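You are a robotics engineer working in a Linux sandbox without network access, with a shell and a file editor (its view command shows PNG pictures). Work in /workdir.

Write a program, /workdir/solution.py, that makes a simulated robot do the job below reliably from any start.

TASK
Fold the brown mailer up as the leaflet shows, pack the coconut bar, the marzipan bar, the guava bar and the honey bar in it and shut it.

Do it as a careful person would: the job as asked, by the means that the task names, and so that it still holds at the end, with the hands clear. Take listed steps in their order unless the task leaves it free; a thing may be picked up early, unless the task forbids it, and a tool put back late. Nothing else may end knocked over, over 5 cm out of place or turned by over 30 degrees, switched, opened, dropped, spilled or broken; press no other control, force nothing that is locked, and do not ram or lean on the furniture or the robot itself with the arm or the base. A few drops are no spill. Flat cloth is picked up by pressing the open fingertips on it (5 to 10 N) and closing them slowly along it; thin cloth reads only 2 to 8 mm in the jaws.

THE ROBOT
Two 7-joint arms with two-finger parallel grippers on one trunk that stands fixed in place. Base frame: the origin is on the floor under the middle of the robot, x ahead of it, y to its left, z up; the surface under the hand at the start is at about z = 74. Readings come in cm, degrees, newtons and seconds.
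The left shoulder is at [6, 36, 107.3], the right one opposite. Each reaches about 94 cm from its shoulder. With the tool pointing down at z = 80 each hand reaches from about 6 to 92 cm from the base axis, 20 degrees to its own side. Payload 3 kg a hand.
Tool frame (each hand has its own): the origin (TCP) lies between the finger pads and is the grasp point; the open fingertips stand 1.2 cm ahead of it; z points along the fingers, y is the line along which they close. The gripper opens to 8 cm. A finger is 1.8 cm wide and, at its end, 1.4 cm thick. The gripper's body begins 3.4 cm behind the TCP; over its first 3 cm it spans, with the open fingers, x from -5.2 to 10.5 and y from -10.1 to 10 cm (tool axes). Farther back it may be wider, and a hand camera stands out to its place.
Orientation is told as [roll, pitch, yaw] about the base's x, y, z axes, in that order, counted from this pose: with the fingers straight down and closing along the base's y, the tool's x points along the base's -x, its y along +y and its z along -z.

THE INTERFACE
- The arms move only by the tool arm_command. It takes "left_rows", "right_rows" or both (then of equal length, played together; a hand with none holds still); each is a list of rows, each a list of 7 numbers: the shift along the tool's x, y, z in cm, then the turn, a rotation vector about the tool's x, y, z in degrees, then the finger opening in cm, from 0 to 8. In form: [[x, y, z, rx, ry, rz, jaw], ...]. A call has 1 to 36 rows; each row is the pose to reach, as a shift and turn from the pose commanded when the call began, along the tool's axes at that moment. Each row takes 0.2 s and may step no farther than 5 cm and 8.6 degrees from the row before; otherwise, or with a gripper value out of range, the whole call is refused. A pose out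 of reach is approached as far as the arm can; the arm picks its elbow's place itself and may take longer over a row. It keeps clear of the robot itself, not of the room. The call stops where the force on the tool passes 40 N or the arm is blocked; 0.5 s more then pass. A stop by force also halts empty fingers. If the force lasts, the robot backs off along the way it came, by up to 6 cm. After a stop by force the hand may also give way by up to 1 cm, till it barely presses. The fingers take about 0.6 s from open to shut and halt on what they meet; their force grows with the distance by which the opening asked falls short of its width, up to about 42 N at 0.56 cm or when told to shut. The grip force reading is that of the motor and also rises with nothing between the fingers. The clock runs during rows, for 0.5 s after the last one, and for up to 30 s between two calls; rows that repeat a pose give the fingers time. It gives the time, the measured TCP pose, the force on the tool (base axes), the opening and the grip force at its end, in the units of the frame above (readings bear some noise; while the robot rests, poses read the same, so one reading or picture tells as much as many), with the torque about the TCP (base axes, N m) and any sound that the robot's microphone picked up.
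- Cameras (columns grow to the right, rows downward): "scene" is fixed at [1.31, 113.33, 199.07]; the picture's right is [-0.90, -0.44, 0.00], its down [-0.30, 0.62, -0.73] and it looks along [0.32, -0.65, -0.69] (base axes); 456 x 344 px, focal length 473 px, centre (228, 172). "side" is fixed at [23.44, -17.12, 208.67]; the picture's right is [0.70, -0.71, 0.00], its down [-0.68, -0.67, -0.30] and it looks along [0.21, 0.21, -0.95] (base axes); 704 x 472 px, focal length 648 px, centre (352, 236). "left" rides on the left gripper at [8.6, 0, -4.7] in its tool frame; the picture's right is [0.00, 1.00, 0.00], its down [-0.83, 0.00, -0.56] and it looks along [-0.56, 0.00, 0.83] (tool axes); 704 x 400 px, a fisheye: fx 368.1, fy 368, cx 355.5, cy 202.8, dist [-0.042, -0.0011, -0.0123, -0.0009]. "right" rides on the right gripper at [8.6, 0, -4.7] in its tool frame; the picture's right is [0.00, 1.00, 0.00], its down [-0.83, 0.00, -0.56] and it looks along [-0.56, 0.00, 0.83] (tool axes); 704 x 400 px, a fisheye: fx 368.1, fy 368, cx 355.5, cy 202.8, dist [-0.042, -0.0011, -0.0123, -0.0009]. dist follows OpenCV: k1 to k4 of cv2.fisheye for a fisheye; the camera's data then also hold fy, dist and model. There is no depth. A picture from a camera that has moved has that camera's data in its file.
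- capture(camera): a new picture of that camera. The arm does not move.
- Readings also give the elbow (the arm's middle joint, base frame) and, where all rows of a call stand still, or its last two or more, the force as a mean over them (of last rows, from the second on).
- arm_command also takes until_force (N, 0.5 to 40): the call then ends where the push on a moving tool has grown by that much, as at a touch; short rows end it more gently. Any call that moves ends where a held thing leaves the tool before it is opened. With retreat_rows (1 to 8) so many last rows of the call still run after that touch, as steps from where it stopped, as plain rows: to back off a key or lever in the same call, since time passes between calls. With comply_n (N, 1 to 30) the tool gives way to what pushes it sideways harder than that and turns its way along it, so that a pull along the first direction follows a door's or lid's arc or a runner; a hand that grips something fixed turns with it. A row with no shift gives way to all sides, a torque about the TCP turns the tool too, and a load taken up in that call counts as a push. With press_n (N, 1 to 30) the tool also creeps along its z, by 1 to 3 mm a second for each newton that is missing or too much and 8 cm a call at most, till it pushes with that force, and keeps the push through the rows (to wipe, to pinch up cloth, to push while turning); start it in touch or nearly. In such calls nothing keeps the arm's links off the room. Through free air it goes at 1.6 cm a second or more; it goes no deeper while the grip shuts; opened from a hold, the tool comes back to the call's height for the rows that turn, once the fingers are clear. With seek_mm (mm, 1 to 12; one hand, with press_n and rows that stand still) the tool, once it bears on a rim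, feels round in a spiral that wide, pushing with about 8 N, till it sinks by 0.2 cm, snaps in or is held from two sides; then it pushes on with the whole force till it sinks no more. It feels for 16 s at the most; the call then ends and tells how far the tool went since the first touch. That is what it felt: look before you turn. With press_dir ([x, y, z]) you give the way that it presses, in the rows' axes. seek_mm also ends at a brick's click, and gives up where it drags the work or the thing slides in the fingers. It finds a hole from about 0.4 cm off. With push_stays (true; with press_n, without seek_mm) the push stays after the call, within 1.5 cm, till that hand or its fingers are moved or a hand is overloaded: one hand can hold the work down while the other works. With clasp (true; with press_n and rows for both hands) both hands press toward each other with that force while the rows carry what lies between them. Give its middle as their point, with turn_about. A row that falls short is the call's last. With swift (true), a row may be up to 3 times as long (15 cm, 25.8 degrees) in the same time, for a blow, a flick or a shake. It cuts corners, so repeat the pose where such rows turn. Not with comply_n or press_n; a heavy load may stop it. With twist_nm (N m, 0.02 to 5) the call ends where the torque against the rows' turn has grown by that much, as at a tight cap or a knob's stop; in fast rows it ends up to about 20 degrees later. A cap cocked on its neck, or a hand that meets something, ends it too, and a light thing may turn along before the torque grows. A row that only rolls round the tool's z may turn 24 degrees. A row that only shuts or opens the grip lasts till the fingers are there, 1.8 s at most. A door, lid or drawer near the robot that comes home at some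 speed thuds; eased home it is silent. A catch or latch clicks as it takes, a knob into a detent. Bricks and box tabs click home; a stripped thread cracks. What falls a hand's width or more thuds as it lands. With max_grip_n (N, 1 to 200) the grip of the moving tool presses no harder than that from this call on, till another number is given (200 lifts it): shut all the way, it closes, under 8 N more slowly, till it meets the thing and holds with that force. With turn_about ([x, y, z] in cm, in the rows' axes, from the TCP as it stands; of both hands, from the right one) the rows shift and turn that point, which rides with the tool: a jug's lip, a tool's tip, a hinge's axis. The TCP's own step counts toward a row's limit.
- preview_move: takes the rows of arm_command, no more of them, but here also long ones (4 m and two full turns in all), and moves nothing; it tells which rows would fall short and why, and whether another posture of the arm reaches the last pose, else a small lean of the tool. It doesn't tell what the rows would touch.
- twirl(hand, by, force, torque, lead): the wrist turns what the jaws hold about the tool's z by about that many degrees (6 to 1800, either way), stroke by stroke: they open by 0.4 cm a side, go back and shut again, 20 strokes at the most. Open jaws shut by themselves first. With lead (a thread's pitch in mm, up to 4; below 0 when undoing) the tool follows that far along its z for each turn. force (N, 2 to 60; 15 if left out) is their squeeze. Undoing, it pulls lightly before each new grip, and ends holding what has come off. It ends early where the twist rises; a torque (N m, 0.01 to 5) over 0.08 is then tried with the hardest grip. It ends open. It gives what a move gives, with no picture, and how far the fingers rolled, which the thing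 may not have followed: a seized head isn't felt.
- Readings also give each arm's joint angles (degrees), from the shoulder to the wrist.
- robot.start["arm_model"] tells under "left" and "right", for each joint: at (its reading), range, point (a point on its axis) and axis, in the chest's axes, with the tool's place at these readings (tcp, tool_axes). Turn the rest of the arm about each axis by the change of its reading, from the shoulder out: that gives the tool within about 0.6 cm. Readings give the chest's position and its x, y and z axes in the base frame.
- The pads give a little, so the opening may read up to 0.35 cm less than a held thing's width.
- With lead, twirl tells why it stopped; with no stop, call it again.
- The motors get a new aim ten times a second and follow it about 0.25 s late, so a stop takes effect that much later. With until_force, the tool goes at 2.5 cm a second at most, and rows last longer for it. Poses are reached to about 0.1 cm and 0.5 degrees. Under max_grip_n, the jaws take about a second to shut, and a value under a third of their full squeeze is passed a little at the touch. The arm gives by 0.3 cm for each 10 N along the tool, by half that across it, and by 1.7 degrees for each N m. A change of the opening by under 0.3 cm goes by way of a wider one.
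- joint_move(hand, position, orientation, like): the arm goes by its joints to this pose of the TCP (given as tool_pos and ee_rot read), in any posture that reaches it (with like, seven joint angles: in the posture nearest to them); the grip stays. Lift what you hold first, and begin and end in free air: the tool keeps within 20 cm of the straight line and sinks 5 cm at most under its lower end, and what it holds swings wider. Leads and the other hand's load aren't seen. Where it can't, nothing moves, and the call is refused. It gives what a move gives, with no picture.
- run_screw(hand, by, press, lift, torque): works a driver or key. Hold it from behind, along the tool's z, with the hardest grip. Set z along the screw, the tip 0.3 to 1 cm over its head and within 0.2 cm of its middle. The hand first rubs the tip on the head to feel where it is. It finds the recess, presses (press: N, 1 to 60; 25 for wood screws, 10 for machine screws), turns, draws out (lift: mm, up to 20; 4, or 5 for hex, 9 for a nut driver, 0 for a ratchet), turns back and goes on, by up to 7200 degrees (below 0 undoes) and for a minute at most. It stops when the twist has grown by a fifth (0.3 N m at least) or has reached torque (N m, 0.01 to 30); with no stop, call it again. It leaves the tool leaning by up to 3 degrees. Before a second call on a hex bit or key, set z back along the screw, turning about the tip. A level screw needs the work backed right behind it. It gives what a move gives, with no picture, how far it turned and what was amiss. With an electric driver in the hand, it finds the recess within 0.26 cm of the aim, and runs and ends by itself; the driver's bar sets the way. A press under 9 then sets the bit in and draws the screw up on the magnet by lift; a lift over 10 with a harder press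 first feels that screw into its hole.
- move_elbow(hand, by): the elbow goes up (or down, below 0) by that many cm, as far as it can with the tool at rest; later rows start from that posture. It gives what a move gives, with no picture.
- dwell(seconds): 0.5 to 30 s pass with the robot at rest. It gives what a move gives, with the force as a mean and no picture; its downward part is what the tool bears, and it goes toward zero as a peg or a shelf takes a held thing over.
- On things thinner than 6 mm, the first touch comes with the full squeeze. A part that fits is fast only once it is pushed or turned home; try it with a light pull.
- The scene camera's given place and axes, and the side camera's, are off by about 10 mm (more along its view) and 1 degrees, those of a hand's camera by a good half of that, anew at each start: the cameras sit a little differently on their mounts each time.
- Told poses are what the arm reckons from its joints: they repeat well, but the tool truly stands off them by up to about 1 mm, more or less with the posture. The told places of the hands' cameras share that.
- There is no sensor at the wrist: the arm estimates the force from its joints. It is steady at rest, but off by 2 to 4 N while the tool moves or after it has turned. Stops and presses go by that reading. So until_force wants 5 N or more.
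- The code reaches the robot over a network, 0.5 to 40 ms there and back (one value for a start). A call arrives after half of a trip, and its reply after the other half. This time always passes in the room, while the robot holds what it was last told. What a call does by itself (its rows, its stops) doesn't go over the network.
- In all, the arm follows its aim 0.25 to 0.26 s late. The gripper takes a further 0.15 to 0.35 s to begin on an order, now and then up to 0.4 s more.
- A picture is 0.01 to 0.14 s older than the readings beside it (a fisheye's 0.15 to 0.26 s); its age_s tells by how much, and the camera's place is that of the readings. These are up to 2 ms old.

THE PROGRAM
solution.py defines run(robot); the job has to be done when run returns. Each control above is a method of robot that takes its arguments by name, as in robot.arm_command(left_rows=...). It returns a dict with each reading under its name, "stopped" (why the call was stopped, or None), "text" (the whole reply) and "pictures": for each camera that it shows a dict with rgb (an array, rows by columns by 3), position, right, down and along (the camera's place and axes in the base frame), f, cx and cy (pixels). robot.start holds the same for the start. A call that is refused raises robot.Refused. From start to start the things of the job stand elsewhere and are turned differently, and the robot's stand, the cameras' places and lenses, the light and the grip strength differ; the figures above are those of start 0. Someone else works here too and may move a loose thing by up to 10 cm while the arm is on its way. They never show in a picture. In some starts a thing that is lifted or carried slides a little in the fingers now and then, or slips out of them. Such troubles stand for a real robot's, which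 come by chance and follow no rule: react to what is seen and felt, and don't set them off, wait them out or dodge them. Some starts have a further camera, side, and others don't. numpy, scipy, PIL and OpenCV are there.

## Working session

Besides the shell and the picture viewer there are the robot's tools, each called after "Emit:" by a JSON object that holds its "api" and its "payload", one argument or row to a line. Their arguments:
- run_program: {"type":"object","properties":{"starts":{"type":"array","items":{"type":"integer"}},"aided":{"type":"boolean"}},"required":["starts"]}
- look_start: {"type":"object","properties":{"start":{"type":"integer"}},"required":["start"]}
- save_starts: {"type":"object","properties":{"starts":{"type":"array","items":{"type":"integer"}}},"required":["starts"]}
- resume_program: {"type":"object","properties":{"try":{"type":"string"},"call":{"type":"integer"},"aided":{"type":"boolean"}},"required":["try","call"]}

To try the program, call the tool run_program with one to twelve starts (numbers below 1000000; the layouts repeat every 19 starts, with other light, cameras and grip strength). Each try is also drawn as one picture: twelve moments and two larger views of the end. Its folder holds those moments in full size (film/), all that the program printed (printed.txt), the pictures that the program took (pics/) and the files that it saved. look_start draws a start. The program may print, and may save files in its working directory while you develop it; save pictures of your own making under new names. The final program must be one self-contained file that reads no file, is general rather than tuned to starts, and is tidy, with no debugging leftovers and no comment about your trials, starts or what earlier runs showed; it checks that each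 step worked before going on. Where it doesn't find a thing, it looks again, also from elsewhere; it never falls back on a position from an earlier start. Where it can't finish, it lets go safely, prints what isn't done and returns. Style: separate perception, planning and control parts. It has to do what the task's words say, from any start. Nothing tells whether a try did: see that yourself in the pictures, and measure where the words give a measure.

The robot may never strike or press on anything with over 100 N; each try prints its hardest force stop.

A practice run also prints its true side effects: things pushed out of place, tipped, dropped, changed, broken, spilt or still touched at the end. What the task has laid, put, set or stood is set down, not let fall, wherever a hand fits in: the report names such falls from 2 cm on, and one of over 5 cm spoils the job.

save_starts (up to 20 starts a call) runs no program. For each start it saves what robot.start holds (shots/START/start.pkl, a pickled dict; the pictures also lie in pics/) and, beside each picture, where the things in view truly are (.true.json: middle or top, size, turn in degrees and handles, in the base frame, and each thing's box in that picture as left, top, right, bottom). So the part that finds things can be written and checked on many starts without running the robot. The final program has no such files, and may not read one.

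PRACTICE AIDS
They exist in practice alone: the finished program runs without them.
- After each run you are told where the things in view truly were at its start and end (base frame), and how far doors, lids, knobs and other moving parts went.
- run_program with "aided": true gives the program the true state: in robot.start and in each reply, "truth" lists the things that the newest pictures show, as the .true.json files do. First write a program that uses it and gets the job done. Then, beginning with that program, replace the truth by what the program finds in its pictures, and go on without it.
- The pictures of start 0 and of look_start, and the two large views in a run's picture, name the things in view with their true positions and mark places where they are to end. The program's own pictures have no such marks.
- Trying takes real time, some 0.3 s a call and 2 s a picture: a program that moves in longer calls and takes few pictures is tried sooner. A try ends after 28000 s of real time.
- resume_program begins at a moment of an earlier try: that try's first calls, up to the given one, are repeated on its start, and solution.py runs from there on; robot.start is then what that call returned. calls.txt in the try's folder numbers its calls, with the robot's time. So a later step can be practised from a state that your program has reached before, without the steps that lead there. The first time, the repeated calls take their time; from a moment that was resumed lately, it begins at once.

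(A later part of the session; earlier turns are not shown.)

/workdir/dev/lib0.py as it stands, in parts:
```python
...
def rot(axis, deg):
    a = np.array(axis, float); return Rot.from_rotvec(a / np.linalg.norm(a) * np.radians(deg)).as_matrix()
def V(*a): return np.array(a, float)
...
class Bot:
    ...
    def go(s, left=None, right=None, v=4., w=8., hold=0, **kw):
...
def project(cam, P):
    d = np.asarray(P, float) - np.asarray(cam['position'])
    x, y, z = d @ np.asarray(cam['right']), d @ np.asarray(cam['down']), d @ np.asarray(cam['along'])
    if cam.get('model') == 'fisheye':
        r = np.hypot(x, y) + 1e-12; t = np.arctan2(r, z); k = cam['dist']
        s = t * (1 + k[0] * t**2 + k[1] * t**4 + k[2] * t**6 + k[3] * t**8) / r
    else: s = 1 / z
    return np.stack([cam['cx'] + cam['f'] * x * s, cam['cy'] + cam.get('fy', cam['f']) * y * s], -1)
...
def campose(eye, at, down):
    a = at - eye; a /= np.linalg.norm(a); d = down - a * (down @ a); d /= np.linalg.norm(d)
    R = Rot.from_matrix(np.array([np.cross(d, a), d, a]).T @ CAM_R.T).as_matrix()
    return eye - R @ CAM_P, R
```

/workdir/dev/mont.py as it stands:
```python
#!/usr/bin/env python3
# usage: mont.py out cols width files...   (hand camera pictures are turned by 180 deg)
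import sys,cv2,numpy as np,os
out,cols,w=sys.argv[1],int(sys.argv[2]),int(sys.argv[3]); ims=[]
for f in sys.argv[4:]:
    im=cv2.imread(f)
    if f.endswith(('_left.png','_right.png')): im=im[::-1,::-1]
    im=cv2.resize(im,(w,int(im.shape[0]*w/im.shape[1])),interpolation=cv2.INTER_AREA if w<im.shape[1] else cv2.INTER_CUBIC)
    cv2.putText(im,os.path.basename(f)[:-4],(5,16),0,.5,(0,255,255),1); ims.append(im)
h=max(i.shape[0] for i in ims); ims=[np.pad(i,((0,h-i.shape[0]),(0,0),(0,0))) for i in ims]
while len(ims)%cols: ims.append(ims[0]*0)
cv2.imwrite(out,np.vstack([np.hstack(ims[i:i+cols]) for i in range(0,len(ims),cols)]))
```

Emit:
{"api": "run_program", "payload": {
  "starts": [0]
}}

```text
start 0: the program ran to its end; ended at 19 s after 15 calls; force stops 0; side effects: none; picture: runs/003_start0/film.png
truly, at the start (base frame, cm): brown mailer middle [46.9, 6.9, 74.1], turned -70.0 degrees; coconut bar middle [59.1, 29.3, 74.8], turned 174.0 degrees; brown mailer inside top [47.3, 7.1, 74.3], turned -70.0 degrees; marzipan bar middle [47.0, 33.0, 74.8], turned 114.0 degrees; guava bar middle [51.0, -27.0, 74.8], turned 122.0 degrees; honey bar middle [74.7, -16.6, 74.8], turned -131.0 degrees; brown mailer left back ear middle [49.8, 20.5, 74.1], turned to 0.0 degrees (shut 90.0, open 0.0); brown mailer left lid wing middle [57.5, 22.0, 74.1], turned to 0.0 degrees (shut 90.0, open 0.0); brown mailer left inner wall middle [40.7, 23.6, 74.1], turned to 0.0 degrees (shut 90.0, open 0.0); brown mailer left wall top middle [41.6, 21.1, 74.1], turned to 0.0 degrees (shut 90.0, open 0.0); brown mailer left outer wall middle [42.6, 18.5, 74.1], turned to -0.0 degrees (shut 90.0, open 0.0); brown mailer right inner wall middle [53.1, -9.7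, 74.1], turned to 0.0 degrees (shut 90.0, open 0.0); brown mailer right wall top middle [52.2, -7.2, 74.1], turned to 0.0 degrees (shut 90.0, open 0.0); brown mailer left front ear middle [35.8, 15.3, 74.1], turned to -0.0 degrees (shut 90.0, open 0.0); brown mailer back wall middle [54.0, 9.6, 74.1], turned to -0.0 degrees (shut 90.0, open 0.0); brown mailer lid middle [61.0, 12.2, 74.1], turned to -0.0 degrees (shut 90.0, open 0.0)
truly, at the end (base frame, cm): brown mailer middle [46.9, 6.9, 74.1], turned -70.0 degrees; coconut bar middle [59.1, 29.3, 74.8], turned 174.0 degrees; brown mailer inside top [47.3, 7.1, 74.3], turned -70.0 degrees; marzipan bar middle [47.0, 33.0, 74.8], turned 114.0 degrees; guava bar middle [51.0, -27.0, 74.8], turned 122.0 degrees; honey bar middle [74.7, -16.6, 74.8], turned -131.0 degrees; brown mailer back wall middle [54.0, 9.6, 74.1], turned to -0.0 degrees (shut 90.0, open 0.0); brown mailer left back ear middle [49.8, 20.5, 74.1], turned to 0.0 degrees (shut 90.0, open 0.0); brown mailer left outer wall middle [42.6, 18.5, 74.1], turned to -0.0 degrees (shut 90.0, open 0.0); brown mailer lid middle [61.0, 12.2, 74.1], turned to -0.0 degrees (shut 90.0, open 0.0); brown mailer front wall middle [39.8, 4.3, 74.1], turned to 0.0 degrees (shut 90.0, open 0.0); brown mailer left wall top middle [41.6, 21.1, 74.1], turned to 0.0 degrees (shut 90.0, open 0.0); brown mailer right back ear middle [58.0, -1.4, 74.1], turned to 0.0 degrees (shut 90.0, open 0.0); brown mailer left lid wing middle [57.5, 22.0, 74.1], turned to 0.0 degrees (shut 90.0, open 0.0); brown mailer right outer wall middle [51.2, -4.6, 74.1], turned to -0.0 degrees (shut 90.0, open 0.0); brown mailer left front ear middle [35.8, 15.3, 74.1], turned to -0.0 degrees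 (shut 90.0, open 0.0)
truly, parts that move: brown mailer left back ear turns from 90 (shut) to 0 (open) degrees: 0 at the start, 0 to 0 on the way, 0 at the end; brown mailer left lid wing turns from 90 (shut) to 0 (open) degrees: 0 at the start, 0 to 0 on the way, 0 at the end; brown mailer left inner wall turns from 90 (shut) to 0 (open) degrees: 0 at the start, 0 to 0 on the way, 0 at the end; brown mailer left wall top turns from 90 (shut) to 0 (open) degrees: 0 at the start, 0 to 0 on the way, 0 at the end; brown mailer left outer wall turns from 90 (shut) to 0 (open) degrees: -0 at the start, -0 to -0 on the way, -0 at the end; brown mailer right inner wall turns from 90 (shut) to 0 (open) degrees: 0 at the start, 0 to 0 on the way, 0 at the end; brown mailer right wall top turns from 90 (shut) to 0 (open) degrees: 0 at the start, 0 to 0 on the way, 0 at the end; brown mailer left front ear turns from 90 (shut) to 0 (open) degrees: -0 at the start, -0 to -0 on the way, -0 at the end
clock: 12.7
left_tool_pos: [49.99, 13.57, 103.02]
left_ee_rot: [0.1, -59.3, -90.0]
left_force: [-1.1, 1.0, 1.2]
left_moment: [0.26, 0.24, -0.1]
left_gripper_width: 8.01
left_finger_force: 0.1
left_joint angles: [-4.7, -6.4, 15.7, 141.2, 75.2, 62.7, -128.3]
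left_elbow: [10.51, 34.11, 139.6]
right_tool_pos: [50.05, -6.08, 98.0]
right_ee_rot: [-0.1, -0.1, -0.1]
right_force: [-0.9, -0.2, 2.1]
right_moment: [-0.05, -0.1, 0.25]
right_gripper_width: 0.0
right_finger_force: 32.2
right_joint angles: [17.3, 4.1, 17.0, 128.1, -1.8, 48.0, 35.6]
right_elbow: [15.0, -30.7, 138.3]
right joints allow a turn about the tool's z of: [80.0, -240.0]
chest position: [-0.0, -0.0, 107.31]
chest axes: [[1.0, 0.0, 0.0], [0.0, 1.0, 0.0], [0.0, 0.0, 1.0]]
clock: 17.9
left_tool_pos: [49.96, 13.6, 103.03]
left_ee_rot: [0.1, -59.3, -90.0]
left_force: [-0.2, 1.2, 1.1]
left_moment: [0.19, 0.13, -0.2]
left_gripper_width: 8.01
left_finger_force: 0.0
left_joint angles: [-4.7, -6.5, 15.6, 141.2, 75.2, 62.7, -128.3]
left_elbow: [10.51, 34.11, 139.6]
right_tool_pos: [50.02, 2.04, 98.02]
right_ee_rot: [0.0, 0.0, 90.1]
right_force: [0.3, -1.2, 0.1]
right_moment: [0.05, 0.2, 0.41]
right_gripper_width: 4.0
right_finger_force: 0.0
right_joint angles: [19.0, 12.5, 22.7, 117.6, -6.1, 51.1, -45.0]
right_elbow: [18.4, -28.39, 136.49]
right joints allow a turn about the tool's z of: [170.0, -190.0]
chest position: [-0.0, -0.0, 107.31]
chest axes: [[1.0, 0.0, 0.0], [0.0, 1.0, 0.0], [0.0, 0.0, 1.0]]
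clock: 19.1
left_tool_pos: [49.96, 13.58, 103.03]
left_ee_rot: [0.1, -59.3, -90.0]
left_force: [-0.6, -0.2, 0.6]
left_moment: [0.39, 0.27, -0.03]
left_gripper_width: 8.01
left_finger_force: 0.1
left_joint angles: [-4.7, -6.4, 15.6, 141.2, 75.2, 62.7, -128.3]
left_elbow: [10.51, 34.11, 139.6]
right_tool_pos: [49.98, 9.97, 100.02]
right_ee_rot: [0.0, 0.1, 90.0]
right_force: [1.9, -2.5, -0.2]
right_moment: [0.17, 0.23, 0.33]
right_gripper_width: 4.0
right_finger_force: 0.0
right_joint angles: [24.9, 20.6, 23.8, 103.5, -9.7, 58.1, -37.5]
right_elbow: [21.1, -25.29, 134.19]
right joints allow a turn about the tool's z of: [160.0, -200.0]
chest position: [-0.01, -0.01, 107.31]
chest axes: [[1.0, 0.0, 0.0], [0.0, 1.0, 0.0001], [0.0, -0.0001, 1.0]]
```

```bash
cd /workdir && ls runs/003_start0/pics/*png; dev/mont.py v/a.png 2 900 runs/003_start0/pics/002_left.png  runs/003_start0/pics/004_left.png runs/003_start0/pics/009_left.png runs/003_start0/pics/01?_left.png
```

```text
runs/003_start0/pics/000_left.png
runs/003_start0/pics/000_right.png
runs/003_start0/pics/000_scene.png
runs/003_start0/pics/000_side.png
runs/003_start0/pics/002_left.png
runs/003_start0/pics/004_left.png
runs/003_start0/pics/007_left.png
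runs/003_start0/pics/011_left.png
runs/003_start0/pics/013_left.png
runs/003_start0/pics/016_left.png
runs/003_start0/pics/018_left.png[ WARN:0@0.030] global loadsave.cpp:275 findDecoder imread_('runs/003_start0/pics/009_left.png'): can't open/read file: check file path/integrity
Traceback (most recent call last):
  File "/workdir/dev/mont.py", line 7, in <module>
    if f.endswith(('_left.png','_right.png')): im=im[::-1,::-1]
                                                  ~~^^^^^^^^^^^
TypeError: 'NoneType' object is not subscriptable
```

View /workdir/v/a.png

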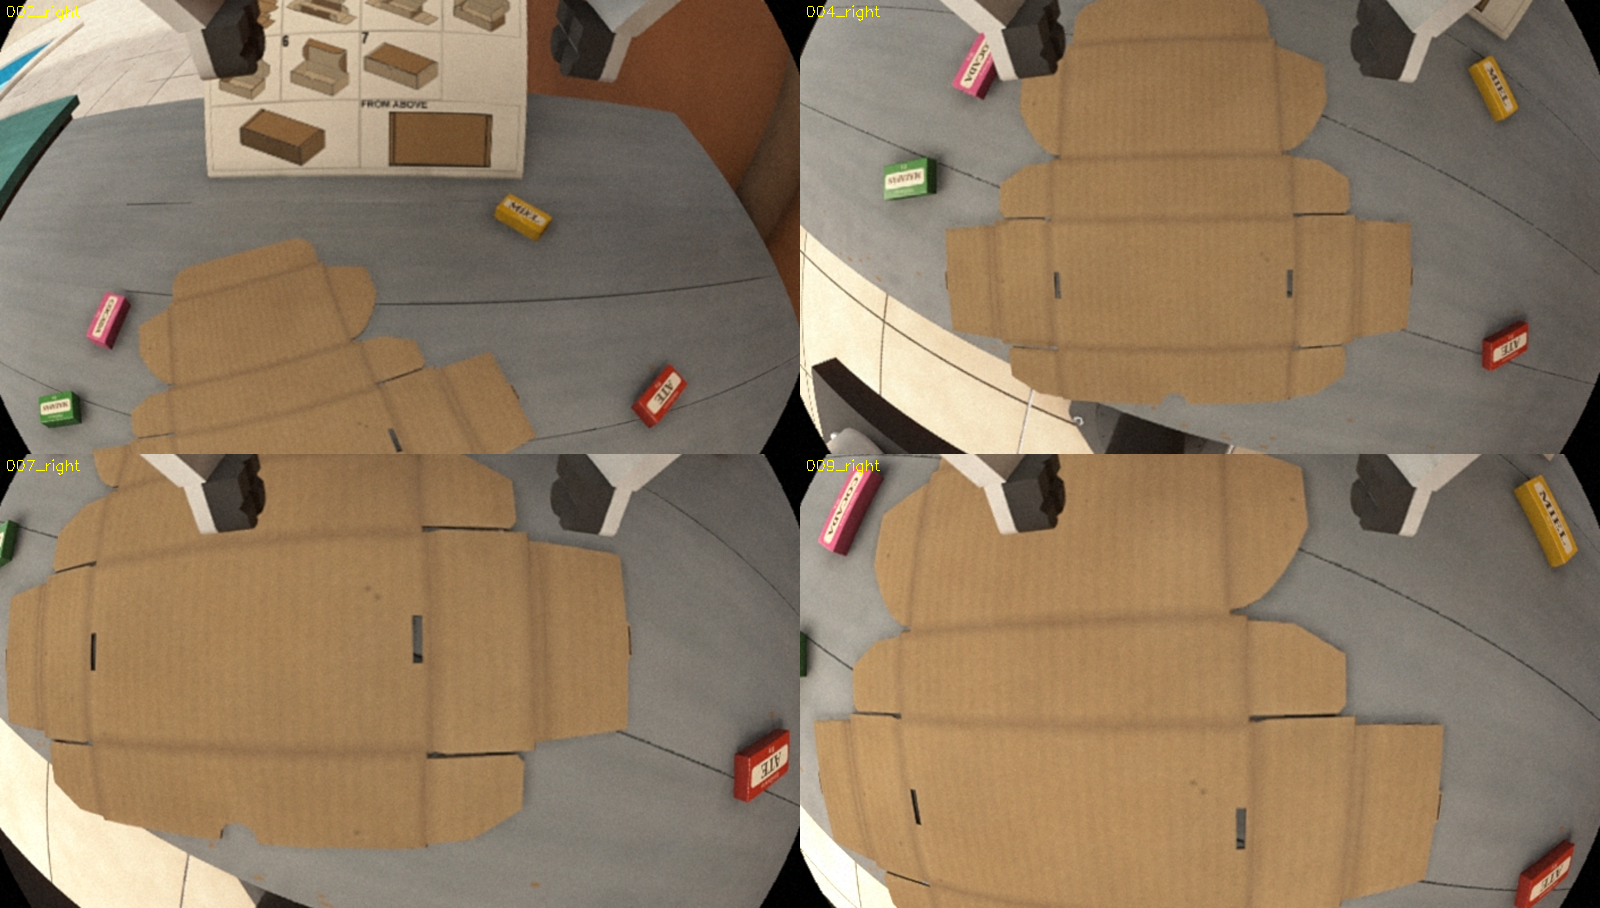

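```bash
cd /workdir && dev/mont.py v/a.png 2 900 runs/003_start0/pics/002_left.png  runs/003_start0/pics/004_left.png runs/003_start0/pics/01?_left.png
cat > dev/ortho.py <<'EOF'
import sys; sys.path.insert(0,'/workdir/dev')
from lib0 import *
def load(f):
    c=json.load(open(f[:-4]+'.json')); c['rgb']=cv2.imread(f)[:,:,::-1].copy(); return c
if __name__=='__main__':
    c=load(sys.argv[1]); S=32
    xs=np.arange(-22,22,1/S); ys=np.arange(26,-12,-1/S); X,Y=np.meshgrid(xs,ys)
    a=np.radians(-69.6); P=np.stack([46.9+X*np.cos(a)-Y*np.sin(a),6.93+X*np.sin(a)+Y*np.cos(a),X*0+74.3],-1)
    uv=project(c,P).astype(np.float32); im=cv2.remap(c['rgb'][:,:,::-1].copy(),uv[...,0],uv[...,1],cv2.INTER_CUBIC)
    for x in range(-20,21,5):
        for y in range(-10,26,5):
            cv2.drawMarker(im,(int((x+22)*S),int((26-y)*S)),(255,0,0),0,8)
    cv2.imwrite('v/b.png',im)
EOF
python3 dev/ortho.py runs/003_start0/pics/007_left.png
```

```text
(no output)
```

View /workdir/v/a.png

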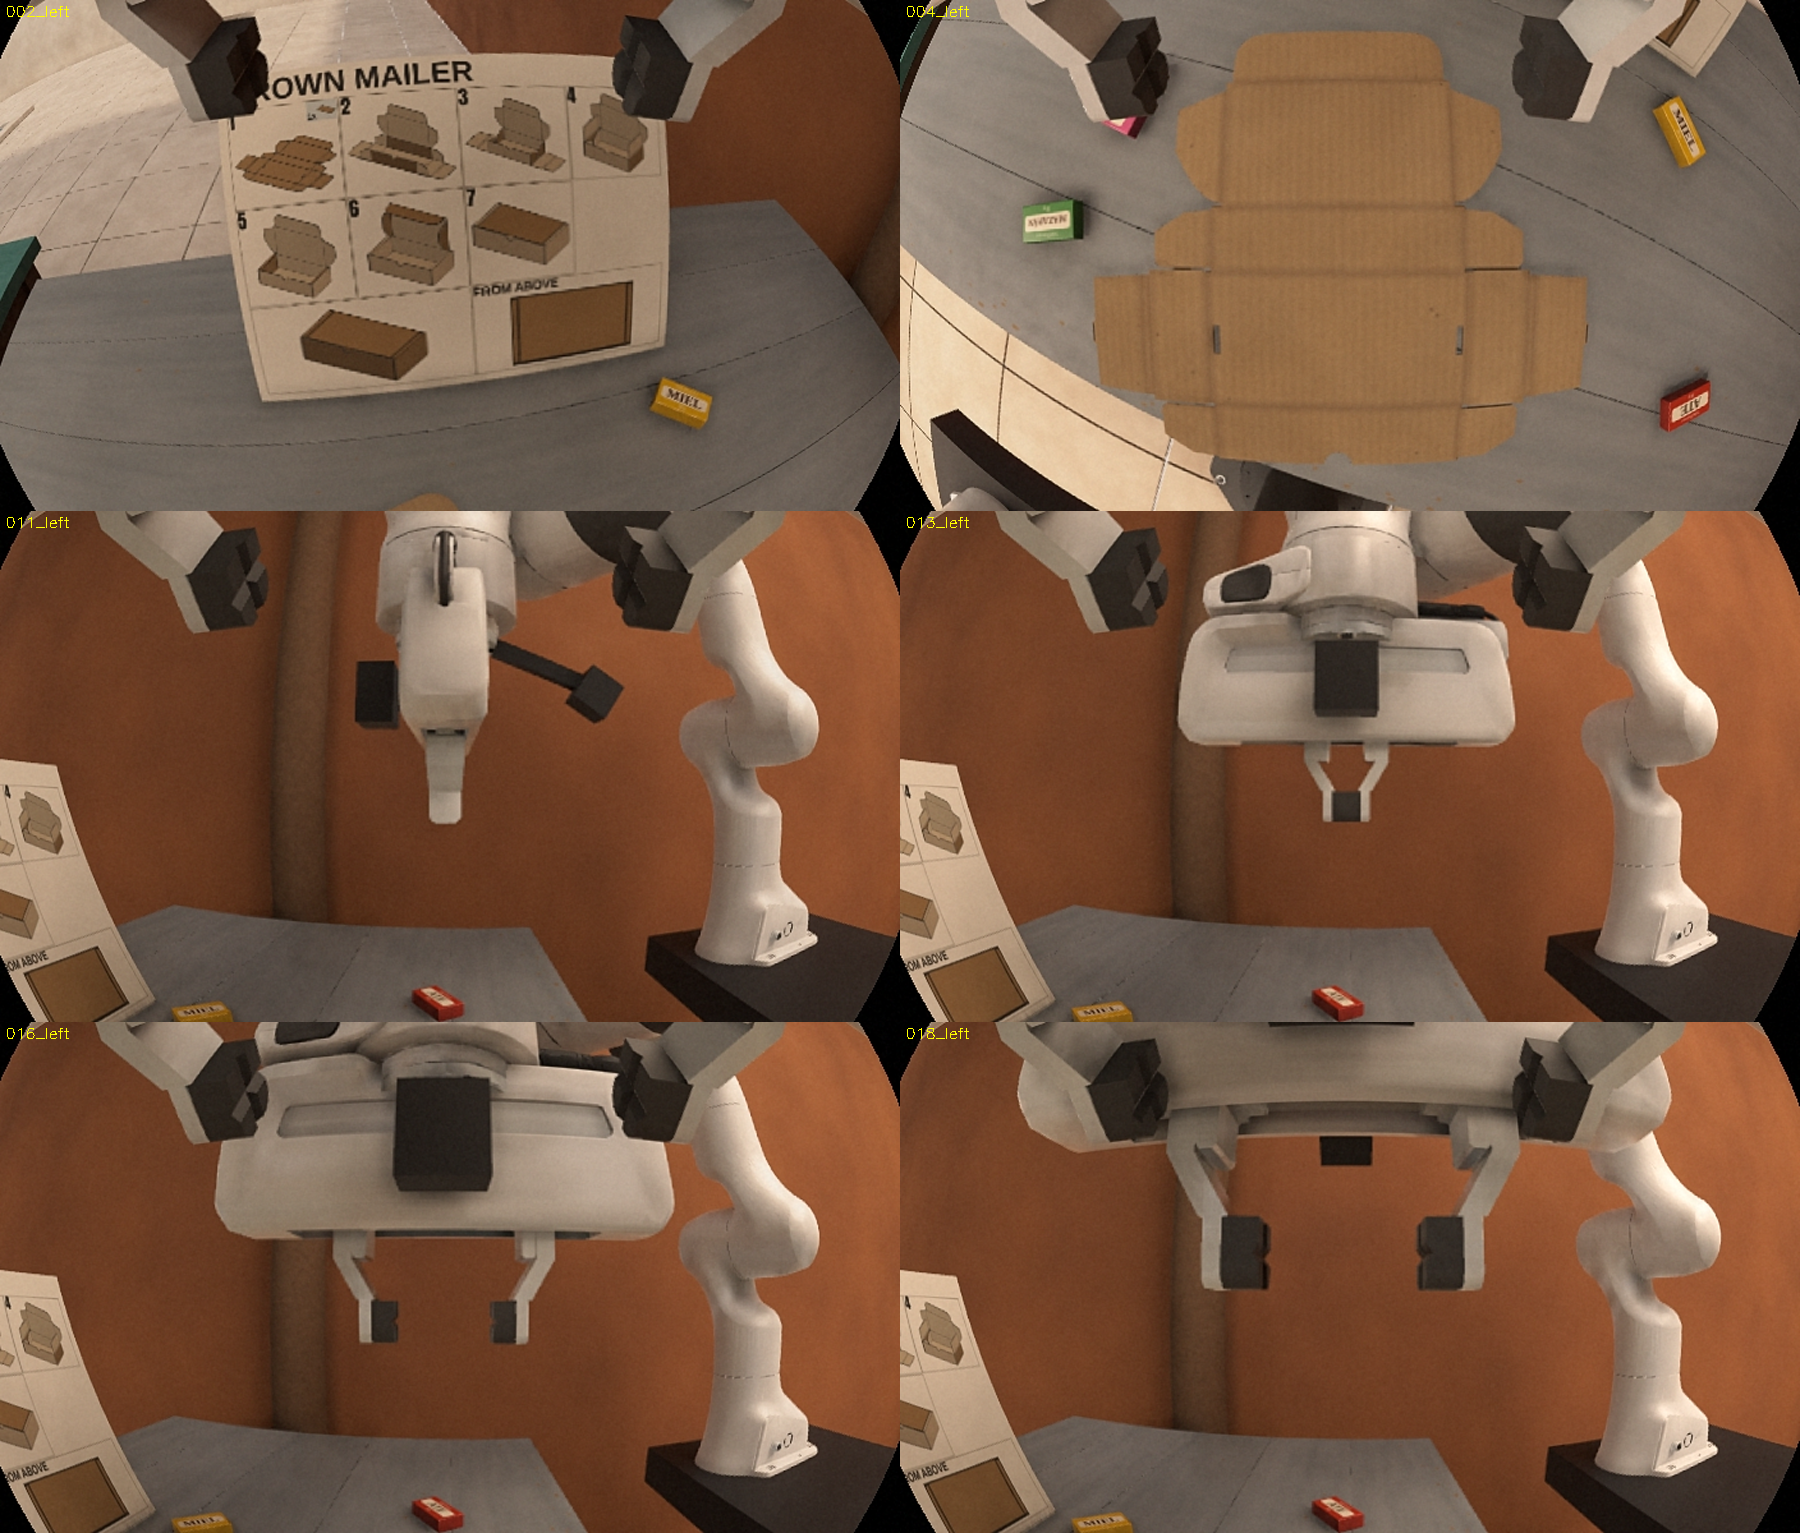

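View /workdir/v/b.png

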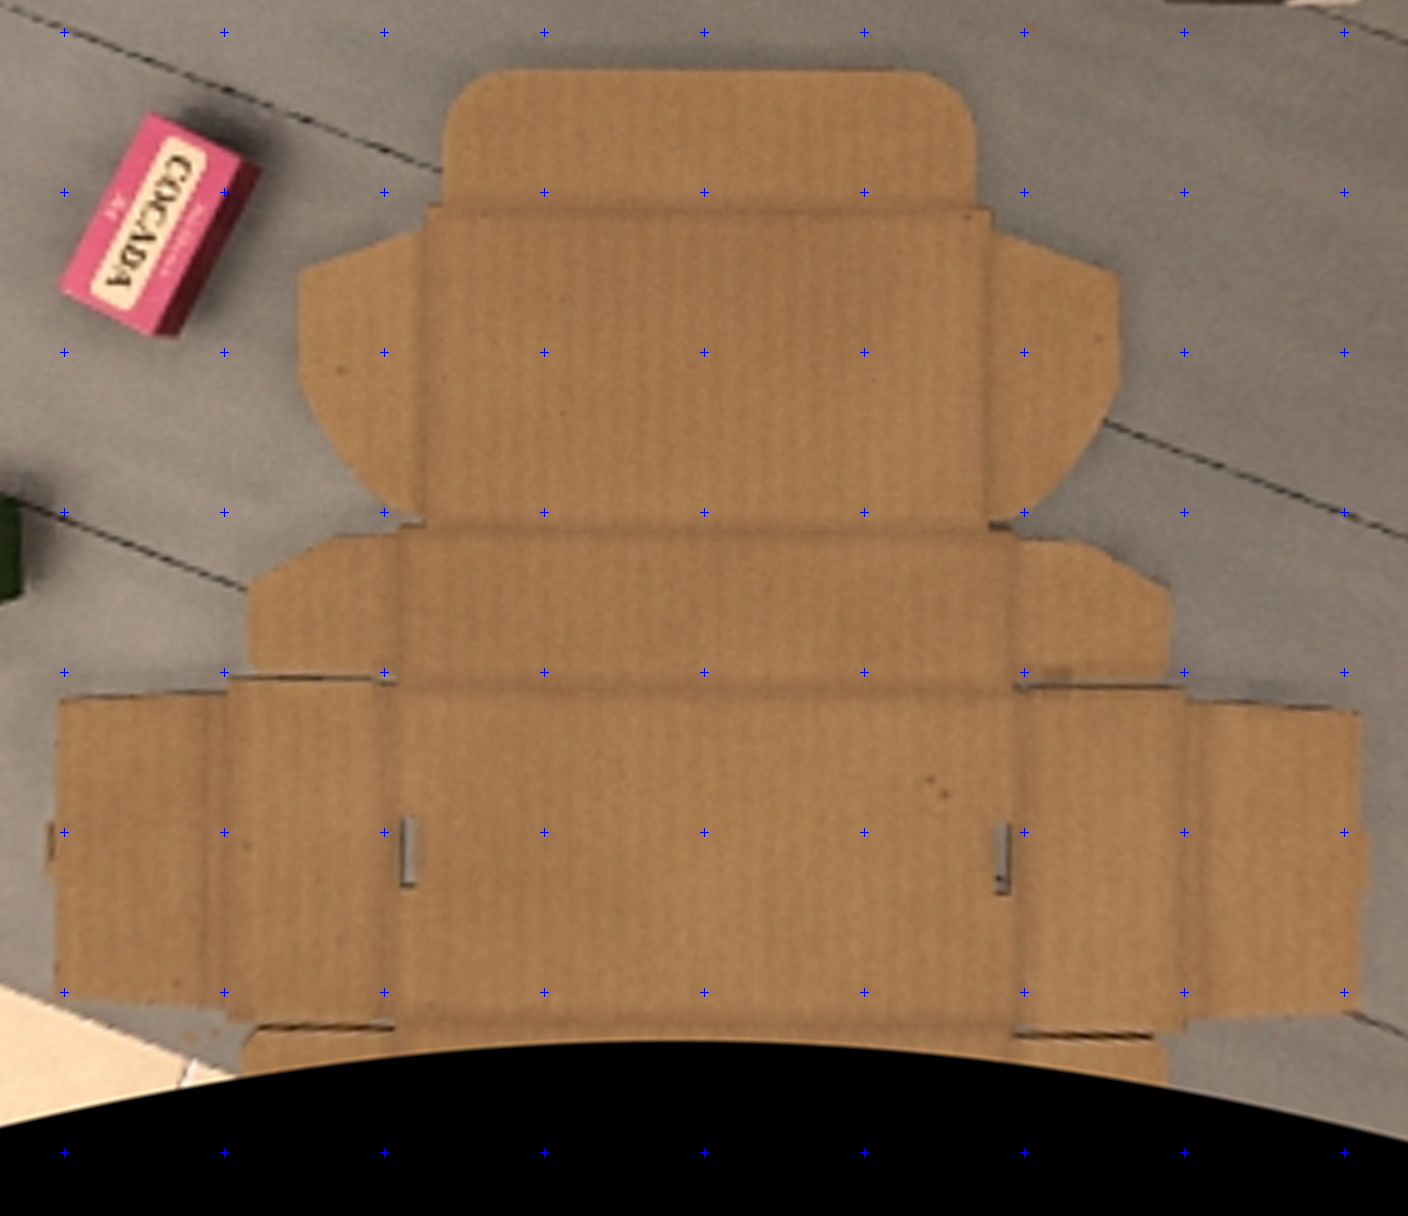

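```bash
cd /workdir
cat >> dev/lib0.py <<'EOF'
SHORT = {'front wall':'F','back wall':'B','lid':'L','tuck flap':'T','left front ear':'lfe','right front ear':'rfe','left back ear':'lbe','right back ear':'rbe','left outer wall':'lo','right outer wall':'ro','left wall top':'lt','right wall top':'rt','left inner wall':'li','right inner wall':'ri','left lid wing':'lw','right lid wing':'rw'}
def tr(r): return {t['name']: t for t in r.get('truth', [])}
def angles(r): return {SHORT[n[13:]]: t['now'] for n, t in tr(r).items() if 'now' in t}
class Frame:
    def __init__(s, x, y, yaw, z=74.): s.o = V(x, y, z); s.R = rot([0,0,1], yaw); s.yaw = yaw
    def p(s, *a): return s.o + s.R @ V(*a)
    def inv(s, p): return s.R.T @ (V(*p) - s.o)
    def ori(s, z, x):
        z = V(*z); z /= np.linalg.norm(z); x = V(*x); x -= z * (x @ z); x /= np.linalg.norm(x)
        return s.R @ np.array([x, np.cross(z, x), z]).T
    def at(s, p, R, tip=(0,0,1.2), jaw=None): return (s.p(*p) - R @ V(*tip), R, jaw)
def true_frame(r):
    t = tr(r); m = t['brown mailer']; return Frame(m['centre'][0], m['centre'][1], m['yaw'])
def rep(b, F, tag='', hs=H):
    r = b.last; m = tr(r).get('brown mailer', {})
    s = ' '.join(f"{h[0]}:{np.round(F.inv(r[h+'_tool_pos']),2).tolist()} f{np.round(F.R.T@V(*r[h+'_force'])).astype(int).tolist()}" for h in hs)
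    snd = [l for l in r['text'].split('\n') if 'sound' in l or 'hear' in l]
    print(tag, s.replace(', ', ','), '|', ' '.join(f'{k}={v:.0f}' for k, v in sorted(angles(r).items()) if abs(v) > .6), '|', m.get('centre'), m.get('yaw'), m.get('tilt'), *snd)
def cs(a): return np.cos(np.radians(a)), np.sin(np.radians(a))
EOF
cat > dev/e3.py <<'EOF'
def run(robot):
    b = Bot(robot); F = Frame(46.9, 6.93, -69.7)
    RL = F.ori((.5,0,-.87),(-1,0,0))
    b.go(left=F.at((-7,2,10),RL,(-.9,0,1.2),0))
    RL = F.ori((.5,0,-.87),(-1,0,0))
    b.go(left=F.at((-8,2,1),RL,(.9,0,1.2),0))
    for z in (.4,.2,0,-.2):
        b.go(left=F.at((-8,2,z),RL,(.9,0,1.2),0),hold=2); rep(b,F,z,['left'])
    RR = F.ori((0,0,-1),(0,-1,0))
    b.go(right=[F.at((6,-11,10),RR,(-.9,0,1.2),0),F.at((6,-10.6,1),RR,(-.9,0,1.2),0)])
    for z in (.2,0,-.2,0.05):
        b.go(right=F.at((6,-10.6,z),RR,(-.9,0,1.2)),hold=2); rep(b,F,z,['right'])
    robot.capture(camera='right')
    for y in (-10.2,-10,-9.9,-9.8):
        b.go(right=F.at((6,y,.05),RR,(-.9,0,1.2)),hold=2); rep(b,F,y,['right'])
    for a in (5,10,20,30,40):
        c,s=cs(a)
        b.go(right=F.at((6,-5.15-4.65*c,.05+4.65*s),RR,(-.9,0,1.2)),hold=2,v=.3); rep(b,F,a,['right'])
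    robot.capture(camera='left')
    for a in (60,90,40,110,60,130,70,150,80):
        c,s=cs(a)
        b.go(right=F.at((6,-5.15-4.*c,.05+4.*s),RR,(-.9,0,1.2)),hold=2,v=.6); rep(b,F,a,['right'])
    for i in range(3):
        b.last=robot.dwell(seconds=10); rep(b,F,'dw',['right'])
    robot.capture(camera='left')
EOF
cat dev/lib0.py dev/e3.py > solution.py
```

```text
(no output)
```

Emit:
{"api": "run_program", "payload": {
  "starts": [0],
  "aided": true
}}

```text
start 0: the program ran to its end; ended at 79 s after 35 calls; force stops 0; side effects: parcel is still touched; picture: runs/004_start0/film.png
truly, at the start (base frame, cm): brown mailer middle [46.9, 6.9, 74.1], turned -70.0 degrees; coconut bar middle [59.1, 29.3, 74.8], turned 174.0 degrees; brown mailer inside top [47.3, 7.1, 74.3], turned -70.0 degrees; marzipan bar middle [47.0, 33.0, 74.8], turned 114.0 degrees; guava bar middle [51.0, -27.0, 74.8], turned 122.0 degrees; honey bar middle [74.7, -16.6, 74.8], turned -131.0 degrees; brown mailer left back ear middle [49.8, 20.5, 74.1], turned to 0.0 degrees (shut 90.0, open 0.0); brown mailer left lid wing middle [57.5, 22.0, 74.1], turned to 0.0 degrees (shut 90.0, open 0.0); brown mailer left inner wall middle [40.7, 23.6, 74.1], turned to 0.0 degrees (shut 90.0, open 0.0); brown mailer left wall top middle [41.6, 21.1, 74.1], turned to 0.0 degrees (shut 90.0, open 0.0); brown mailer left outer wall middle [42.6, 18.5, 74.1], turned to -0.0 degrees (shut 90.0, open 0.0); brown mailer right inner wall middle [53.1, -9.7, 74.1], turned to 0.0 degrees (shut 90.0, open 0.0); brown mailer right wall top middle [52.2, -7.2, 74.1], turned to 0.0 degrees (shut 90.0, open 0.0); brown mailer left front ear middle [35.8, 15.3, 74.1], turned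 to -0.0 degrees (shut 90.0, open 0.0); brown mailer back wall middle [54.0, 9.6, 74.1], turned to -0.0 degrees (shut 90.0, open 0.0); brown mailer lid middle [61.0, 12.2, 74.1], turned to -0.0 degrees (shut 90.0, open 0.0)
truly, at the end (base frame, cm): brown mailer middle [47.1, 7.0, 74.1], turned -69.0 degrees; coconut bar middle [59.1, 29.3, 74.8], turned 174.0 degrees; brown mailer inside top [47.4, 7.1, 74.3], turned -69.0 degrees; marzipan bar middle [47.0, 33.0, 74.8], turned 114.0 degrees; guava bar middle [51.0, -27.0, 74.8], turned 122.0 degrees; honey bar middle [74.7, -16.6, 74.8], turned -131.0 degrees; brown mailer left outer wall middle [42.6, 18.4, 74.2], turned to 0.0 degrees (shut 90.0, open 0.0); brown mailer left back ear middle [49.8, 20.6, 74.2], turned to 0.0 degrees (shut 90.0, open 0.0); brown mailer right front ear middle [44.3, -6.6, 74.2], turned to -0.0 degrees (shut 90.0, open 0.0); brown mailer left wall top middle [41.6, 21.0, 74.2], turned to -0.0 degrees (shut 90.0, open 0.0); brown mailer front wall middle [40.0, 4.2, 74.2], turned to 1.3 degrees (shut 90.0, open 0.0); brown mailer back wall middle [54.2, 9.7, 74.1], turned to 0.0 degrees (shut 90.0, open 0.0); brown mailer left inner wall middle [40.7, 23.6, 74.2], turned to -0.0 degrees (shut 90.0, open 0.0); brown mailer left front ear middle [35.9, 15.2, 74.2], turned to 0.0 degrees (shut 90.0, open 0.0); brown mailer right outer wall middle [51.5, -4.5, 74.2], turned to -0.0 degrees (shut 90.0, open 0.0); brown mailer right wall top middle [52.5, -7.1, 74.2], turned to -0.0 degrees (shut 90.0, open 0.0)
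truly, parts that move: brown mailer left back ear turns from 90 (shut) to 0 (open) degrees: 0 at the start, 0 to 0 on the way, 0 at the end; brown mailer left lid wing turns from 90 (shut) to 0 (open) degrees: 0 at the start, 0 to 0 on the way, 0 at the end; brown mailer left inner wall turns from 90 (shut) to 0 (open) degrees: 0 at the start, 0 to 0 on the way, -0 at the end; brown mailer left wall top turns from 90 (shut) to 0 (open) degrees: 0 at the start, 0 to 0 on the way, -0 at the end; brown mailer left outer wall turns from 90 (shut) to 0 (open) degrees: -0 at the start, -0 to -0 on the way, 0 at the end; brown mailer right inner wall turns from 90 (shut) to 0 (open) degrees: 0 at the start, 0 to 0 on the way, 0 at the end; brown mailer right wall top turns from 90 (shut) to 0 (open) degrees: 0 at the start, 0 to 0 on the way, -0 at the end; brown mailer left front ear turns from 90 (shut) to 0 (open) degrees: -0 at the start, -0 to -0 on the way, 0 at the end
0.4 l:[-7.85,1.98,1.89] f[0,-1,1] |  | [46.9, 6.9, 74.1] -70.0 0
0.2 l:[-7.84,1.96,1.77] f[-1,-1,4] |  | [46.9, 6.9, 74.1] -70.0 0
0 l:[-7.84,1.96,1.76] f[-2,-2,9] |  | [46.9, 6.9, 74.1] -70.0 0
-0.2 l:[-7.84,1.96,1.75] f[-2,-4,14] |  | [46.9, 6.9, 74.1] -70.0 0
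0.2 r:[5.98,-11.54,1.36] f[2,0,3] |  | [46.9, 6.9, 74.1] -70.0 0
0 r:[5.96,-11.47,1.22] f[2,0,3] |  | [46.9, 6.9, 74.1] -70.0 0
-0.2 r:[5.96,-11.47,1.22] f[2,-1,7] |  | [46.9, 6.9, 74.1] -70.0 0
0.05 r:[5.95,-11.49,1.23] f[2,0,2] |  | [46.9, 6.9, 74.1] -70.0 0
-10.2 r:[6.03,-11.12,1.26] f[1,-1,1] |  | [46.9, 6.9, 74.1] -70.0 0
-10 r:[6.0,-10.94,1.27] f[0,-2,1] |  | [46.9, 6.9, 74.1] -70.0 0
-9.9 r:[6.01,-10.85,1.28] f[1,-4,1] |  | [46.9, 6.9, 74.1] -70.0 0
-9.8 r:[6.03,-10.73,1.3] f[1,-5,1] |  | [47.0, 7.0, 74.1] -69.0 0
5 r:[6.04,-10.69,1.68] f[0,0,0] | F=1 | [47.0, 7.0, 74.1] -69.0 0
10 r:[6.04,-10.63,2.06] f[1,0,0] | F=1 | [47.0, 7.0, 74.1] -69.0 0
20 r:[6.02,-10.37,2.86] f[1,0,0] | F=1 | [47.0, 7.0, 74.1] -69.0 0
30 r:[6.01,-10.07,3.57] f[1,0,0] | F=1 | [47.0, 7.0, 74.1] -69.0 0
40 r:[6.05,-9.63,4.23] f[2,0,1] | F=1 | [47.0, 7.0, 74.1] -69.0 0
60 r:[6.01,-8.08,4.74] f[0,-1,1] | F=1 | [47.0, 7.0, 74.1] -69.0 0
90 r:[5.95,-6.07,5.21] f[-1,-1,0] | F=1 | [47.0, 7.0, 74.1] -69.0 0
40 r:[6.04,-9.13,3.82] f[1,1,0] | F=1 | [47.0, 7.0, 74.1] -69.0 0
110 r:[6.0,-4.68,4.99] f[1,-2,0] | F=1 | [47.0, 7.0, 74.1] -69.0 0
60 r:[6.03,-8.07,4.78] f[1,1,0] | F=1 | [47.1, 7.0, 74.1] -69.0 0
130 r:[5.95,-3.46,4.33] f[1,-1,0] | F=1 | [47.1, 7.0, 74.1] -69.0 0
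70 r:[6.0,-7.41,5.02] f[1,0,2] | F=1 | [47.1, 7.0, 74.1] -69.0 0
150 r:[5.99,-2.62,3.28] f[2,-1,2] | F=1 | [47.1, 7.0, 74.1] -69.0 0
80 r:[6.02,-6.76,5.18] f[1,1,3] | F=1 | [47.1, 7.0, 74.1] -69.0 0
dw r:[6.01,-6.75,5.18] f[1,0,2] | F=1 | [47.1, 7.0, 74.1] -69.0 0
dw r:[6.01,-6.75,5.18] f[1,1,2] | F=1 | [47.1, 7.0, 74.1] -69.0 0
dw r:[6.01,-6.75,5.18] f[1,1,2] | F=1 | [47.1, 7.0, 74.1] -69.0 0
```

```bash
cd /workdir && cat >> dev/lib0.py <<'EOF'
import builtins, os
def print(*a, **k):
    with open('log.txt', 'a') as f: builtins.print(*a, file=f, **k)
EOF
cat > dev/e4.py <<'EOF'
import time
def run(robot):
    b = Bot(robot); F = Frame(46.9, 6.93, -69.7); print(os.getcwd(), time.time(), tr(b.last)['brown mailer'])
    RL = F.ori((0,-.64,-.77),(0,-1,0)); T=(-.9,0,1.2)
    RR = F.ori((0,0,-1),(0,-1,0))
    b.go(left=[F.at((3.2,2,10),RL,T,0),F.at((3.2,2,1),RL,T,0)], right=[F.at((25,-14,15),RR,T,0),F.at((25,-14,15),RR,T,0)])
    b.go(left=F.at((3.2,2,-.3),RL,T,0),v=.5); rep(b,F,0,['left'])
    r=b.go(right=[F.at((3.2,-11,5),RR,T,0),F.at((3.2,-10.6,.5),RR,T,0),F.at((3.2,-10.4,.03),RR,T,0)]); print(r['text'])
    b.go(right=F.at((3.2,-9.85,.03),RR,T),v=.3); rep(b,F,0)
    for a in (3,6,10,20,30,45):
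        c,s=cs(a)
        b.go(right=F.at((3.2,-5.15-4.65*c,.03+4.65*s),RR,T),v=.4); rep(b,F,a)
    b.go(right=F.at((3.2,-10.5,.5),RR,T),v=1); rep(b,F,'back')
    robot.capture(camera='right')
    print(time.time())
EOF
cat dev/lib0.py dev/e4.py > solution.py
```

```text
(no output)
```

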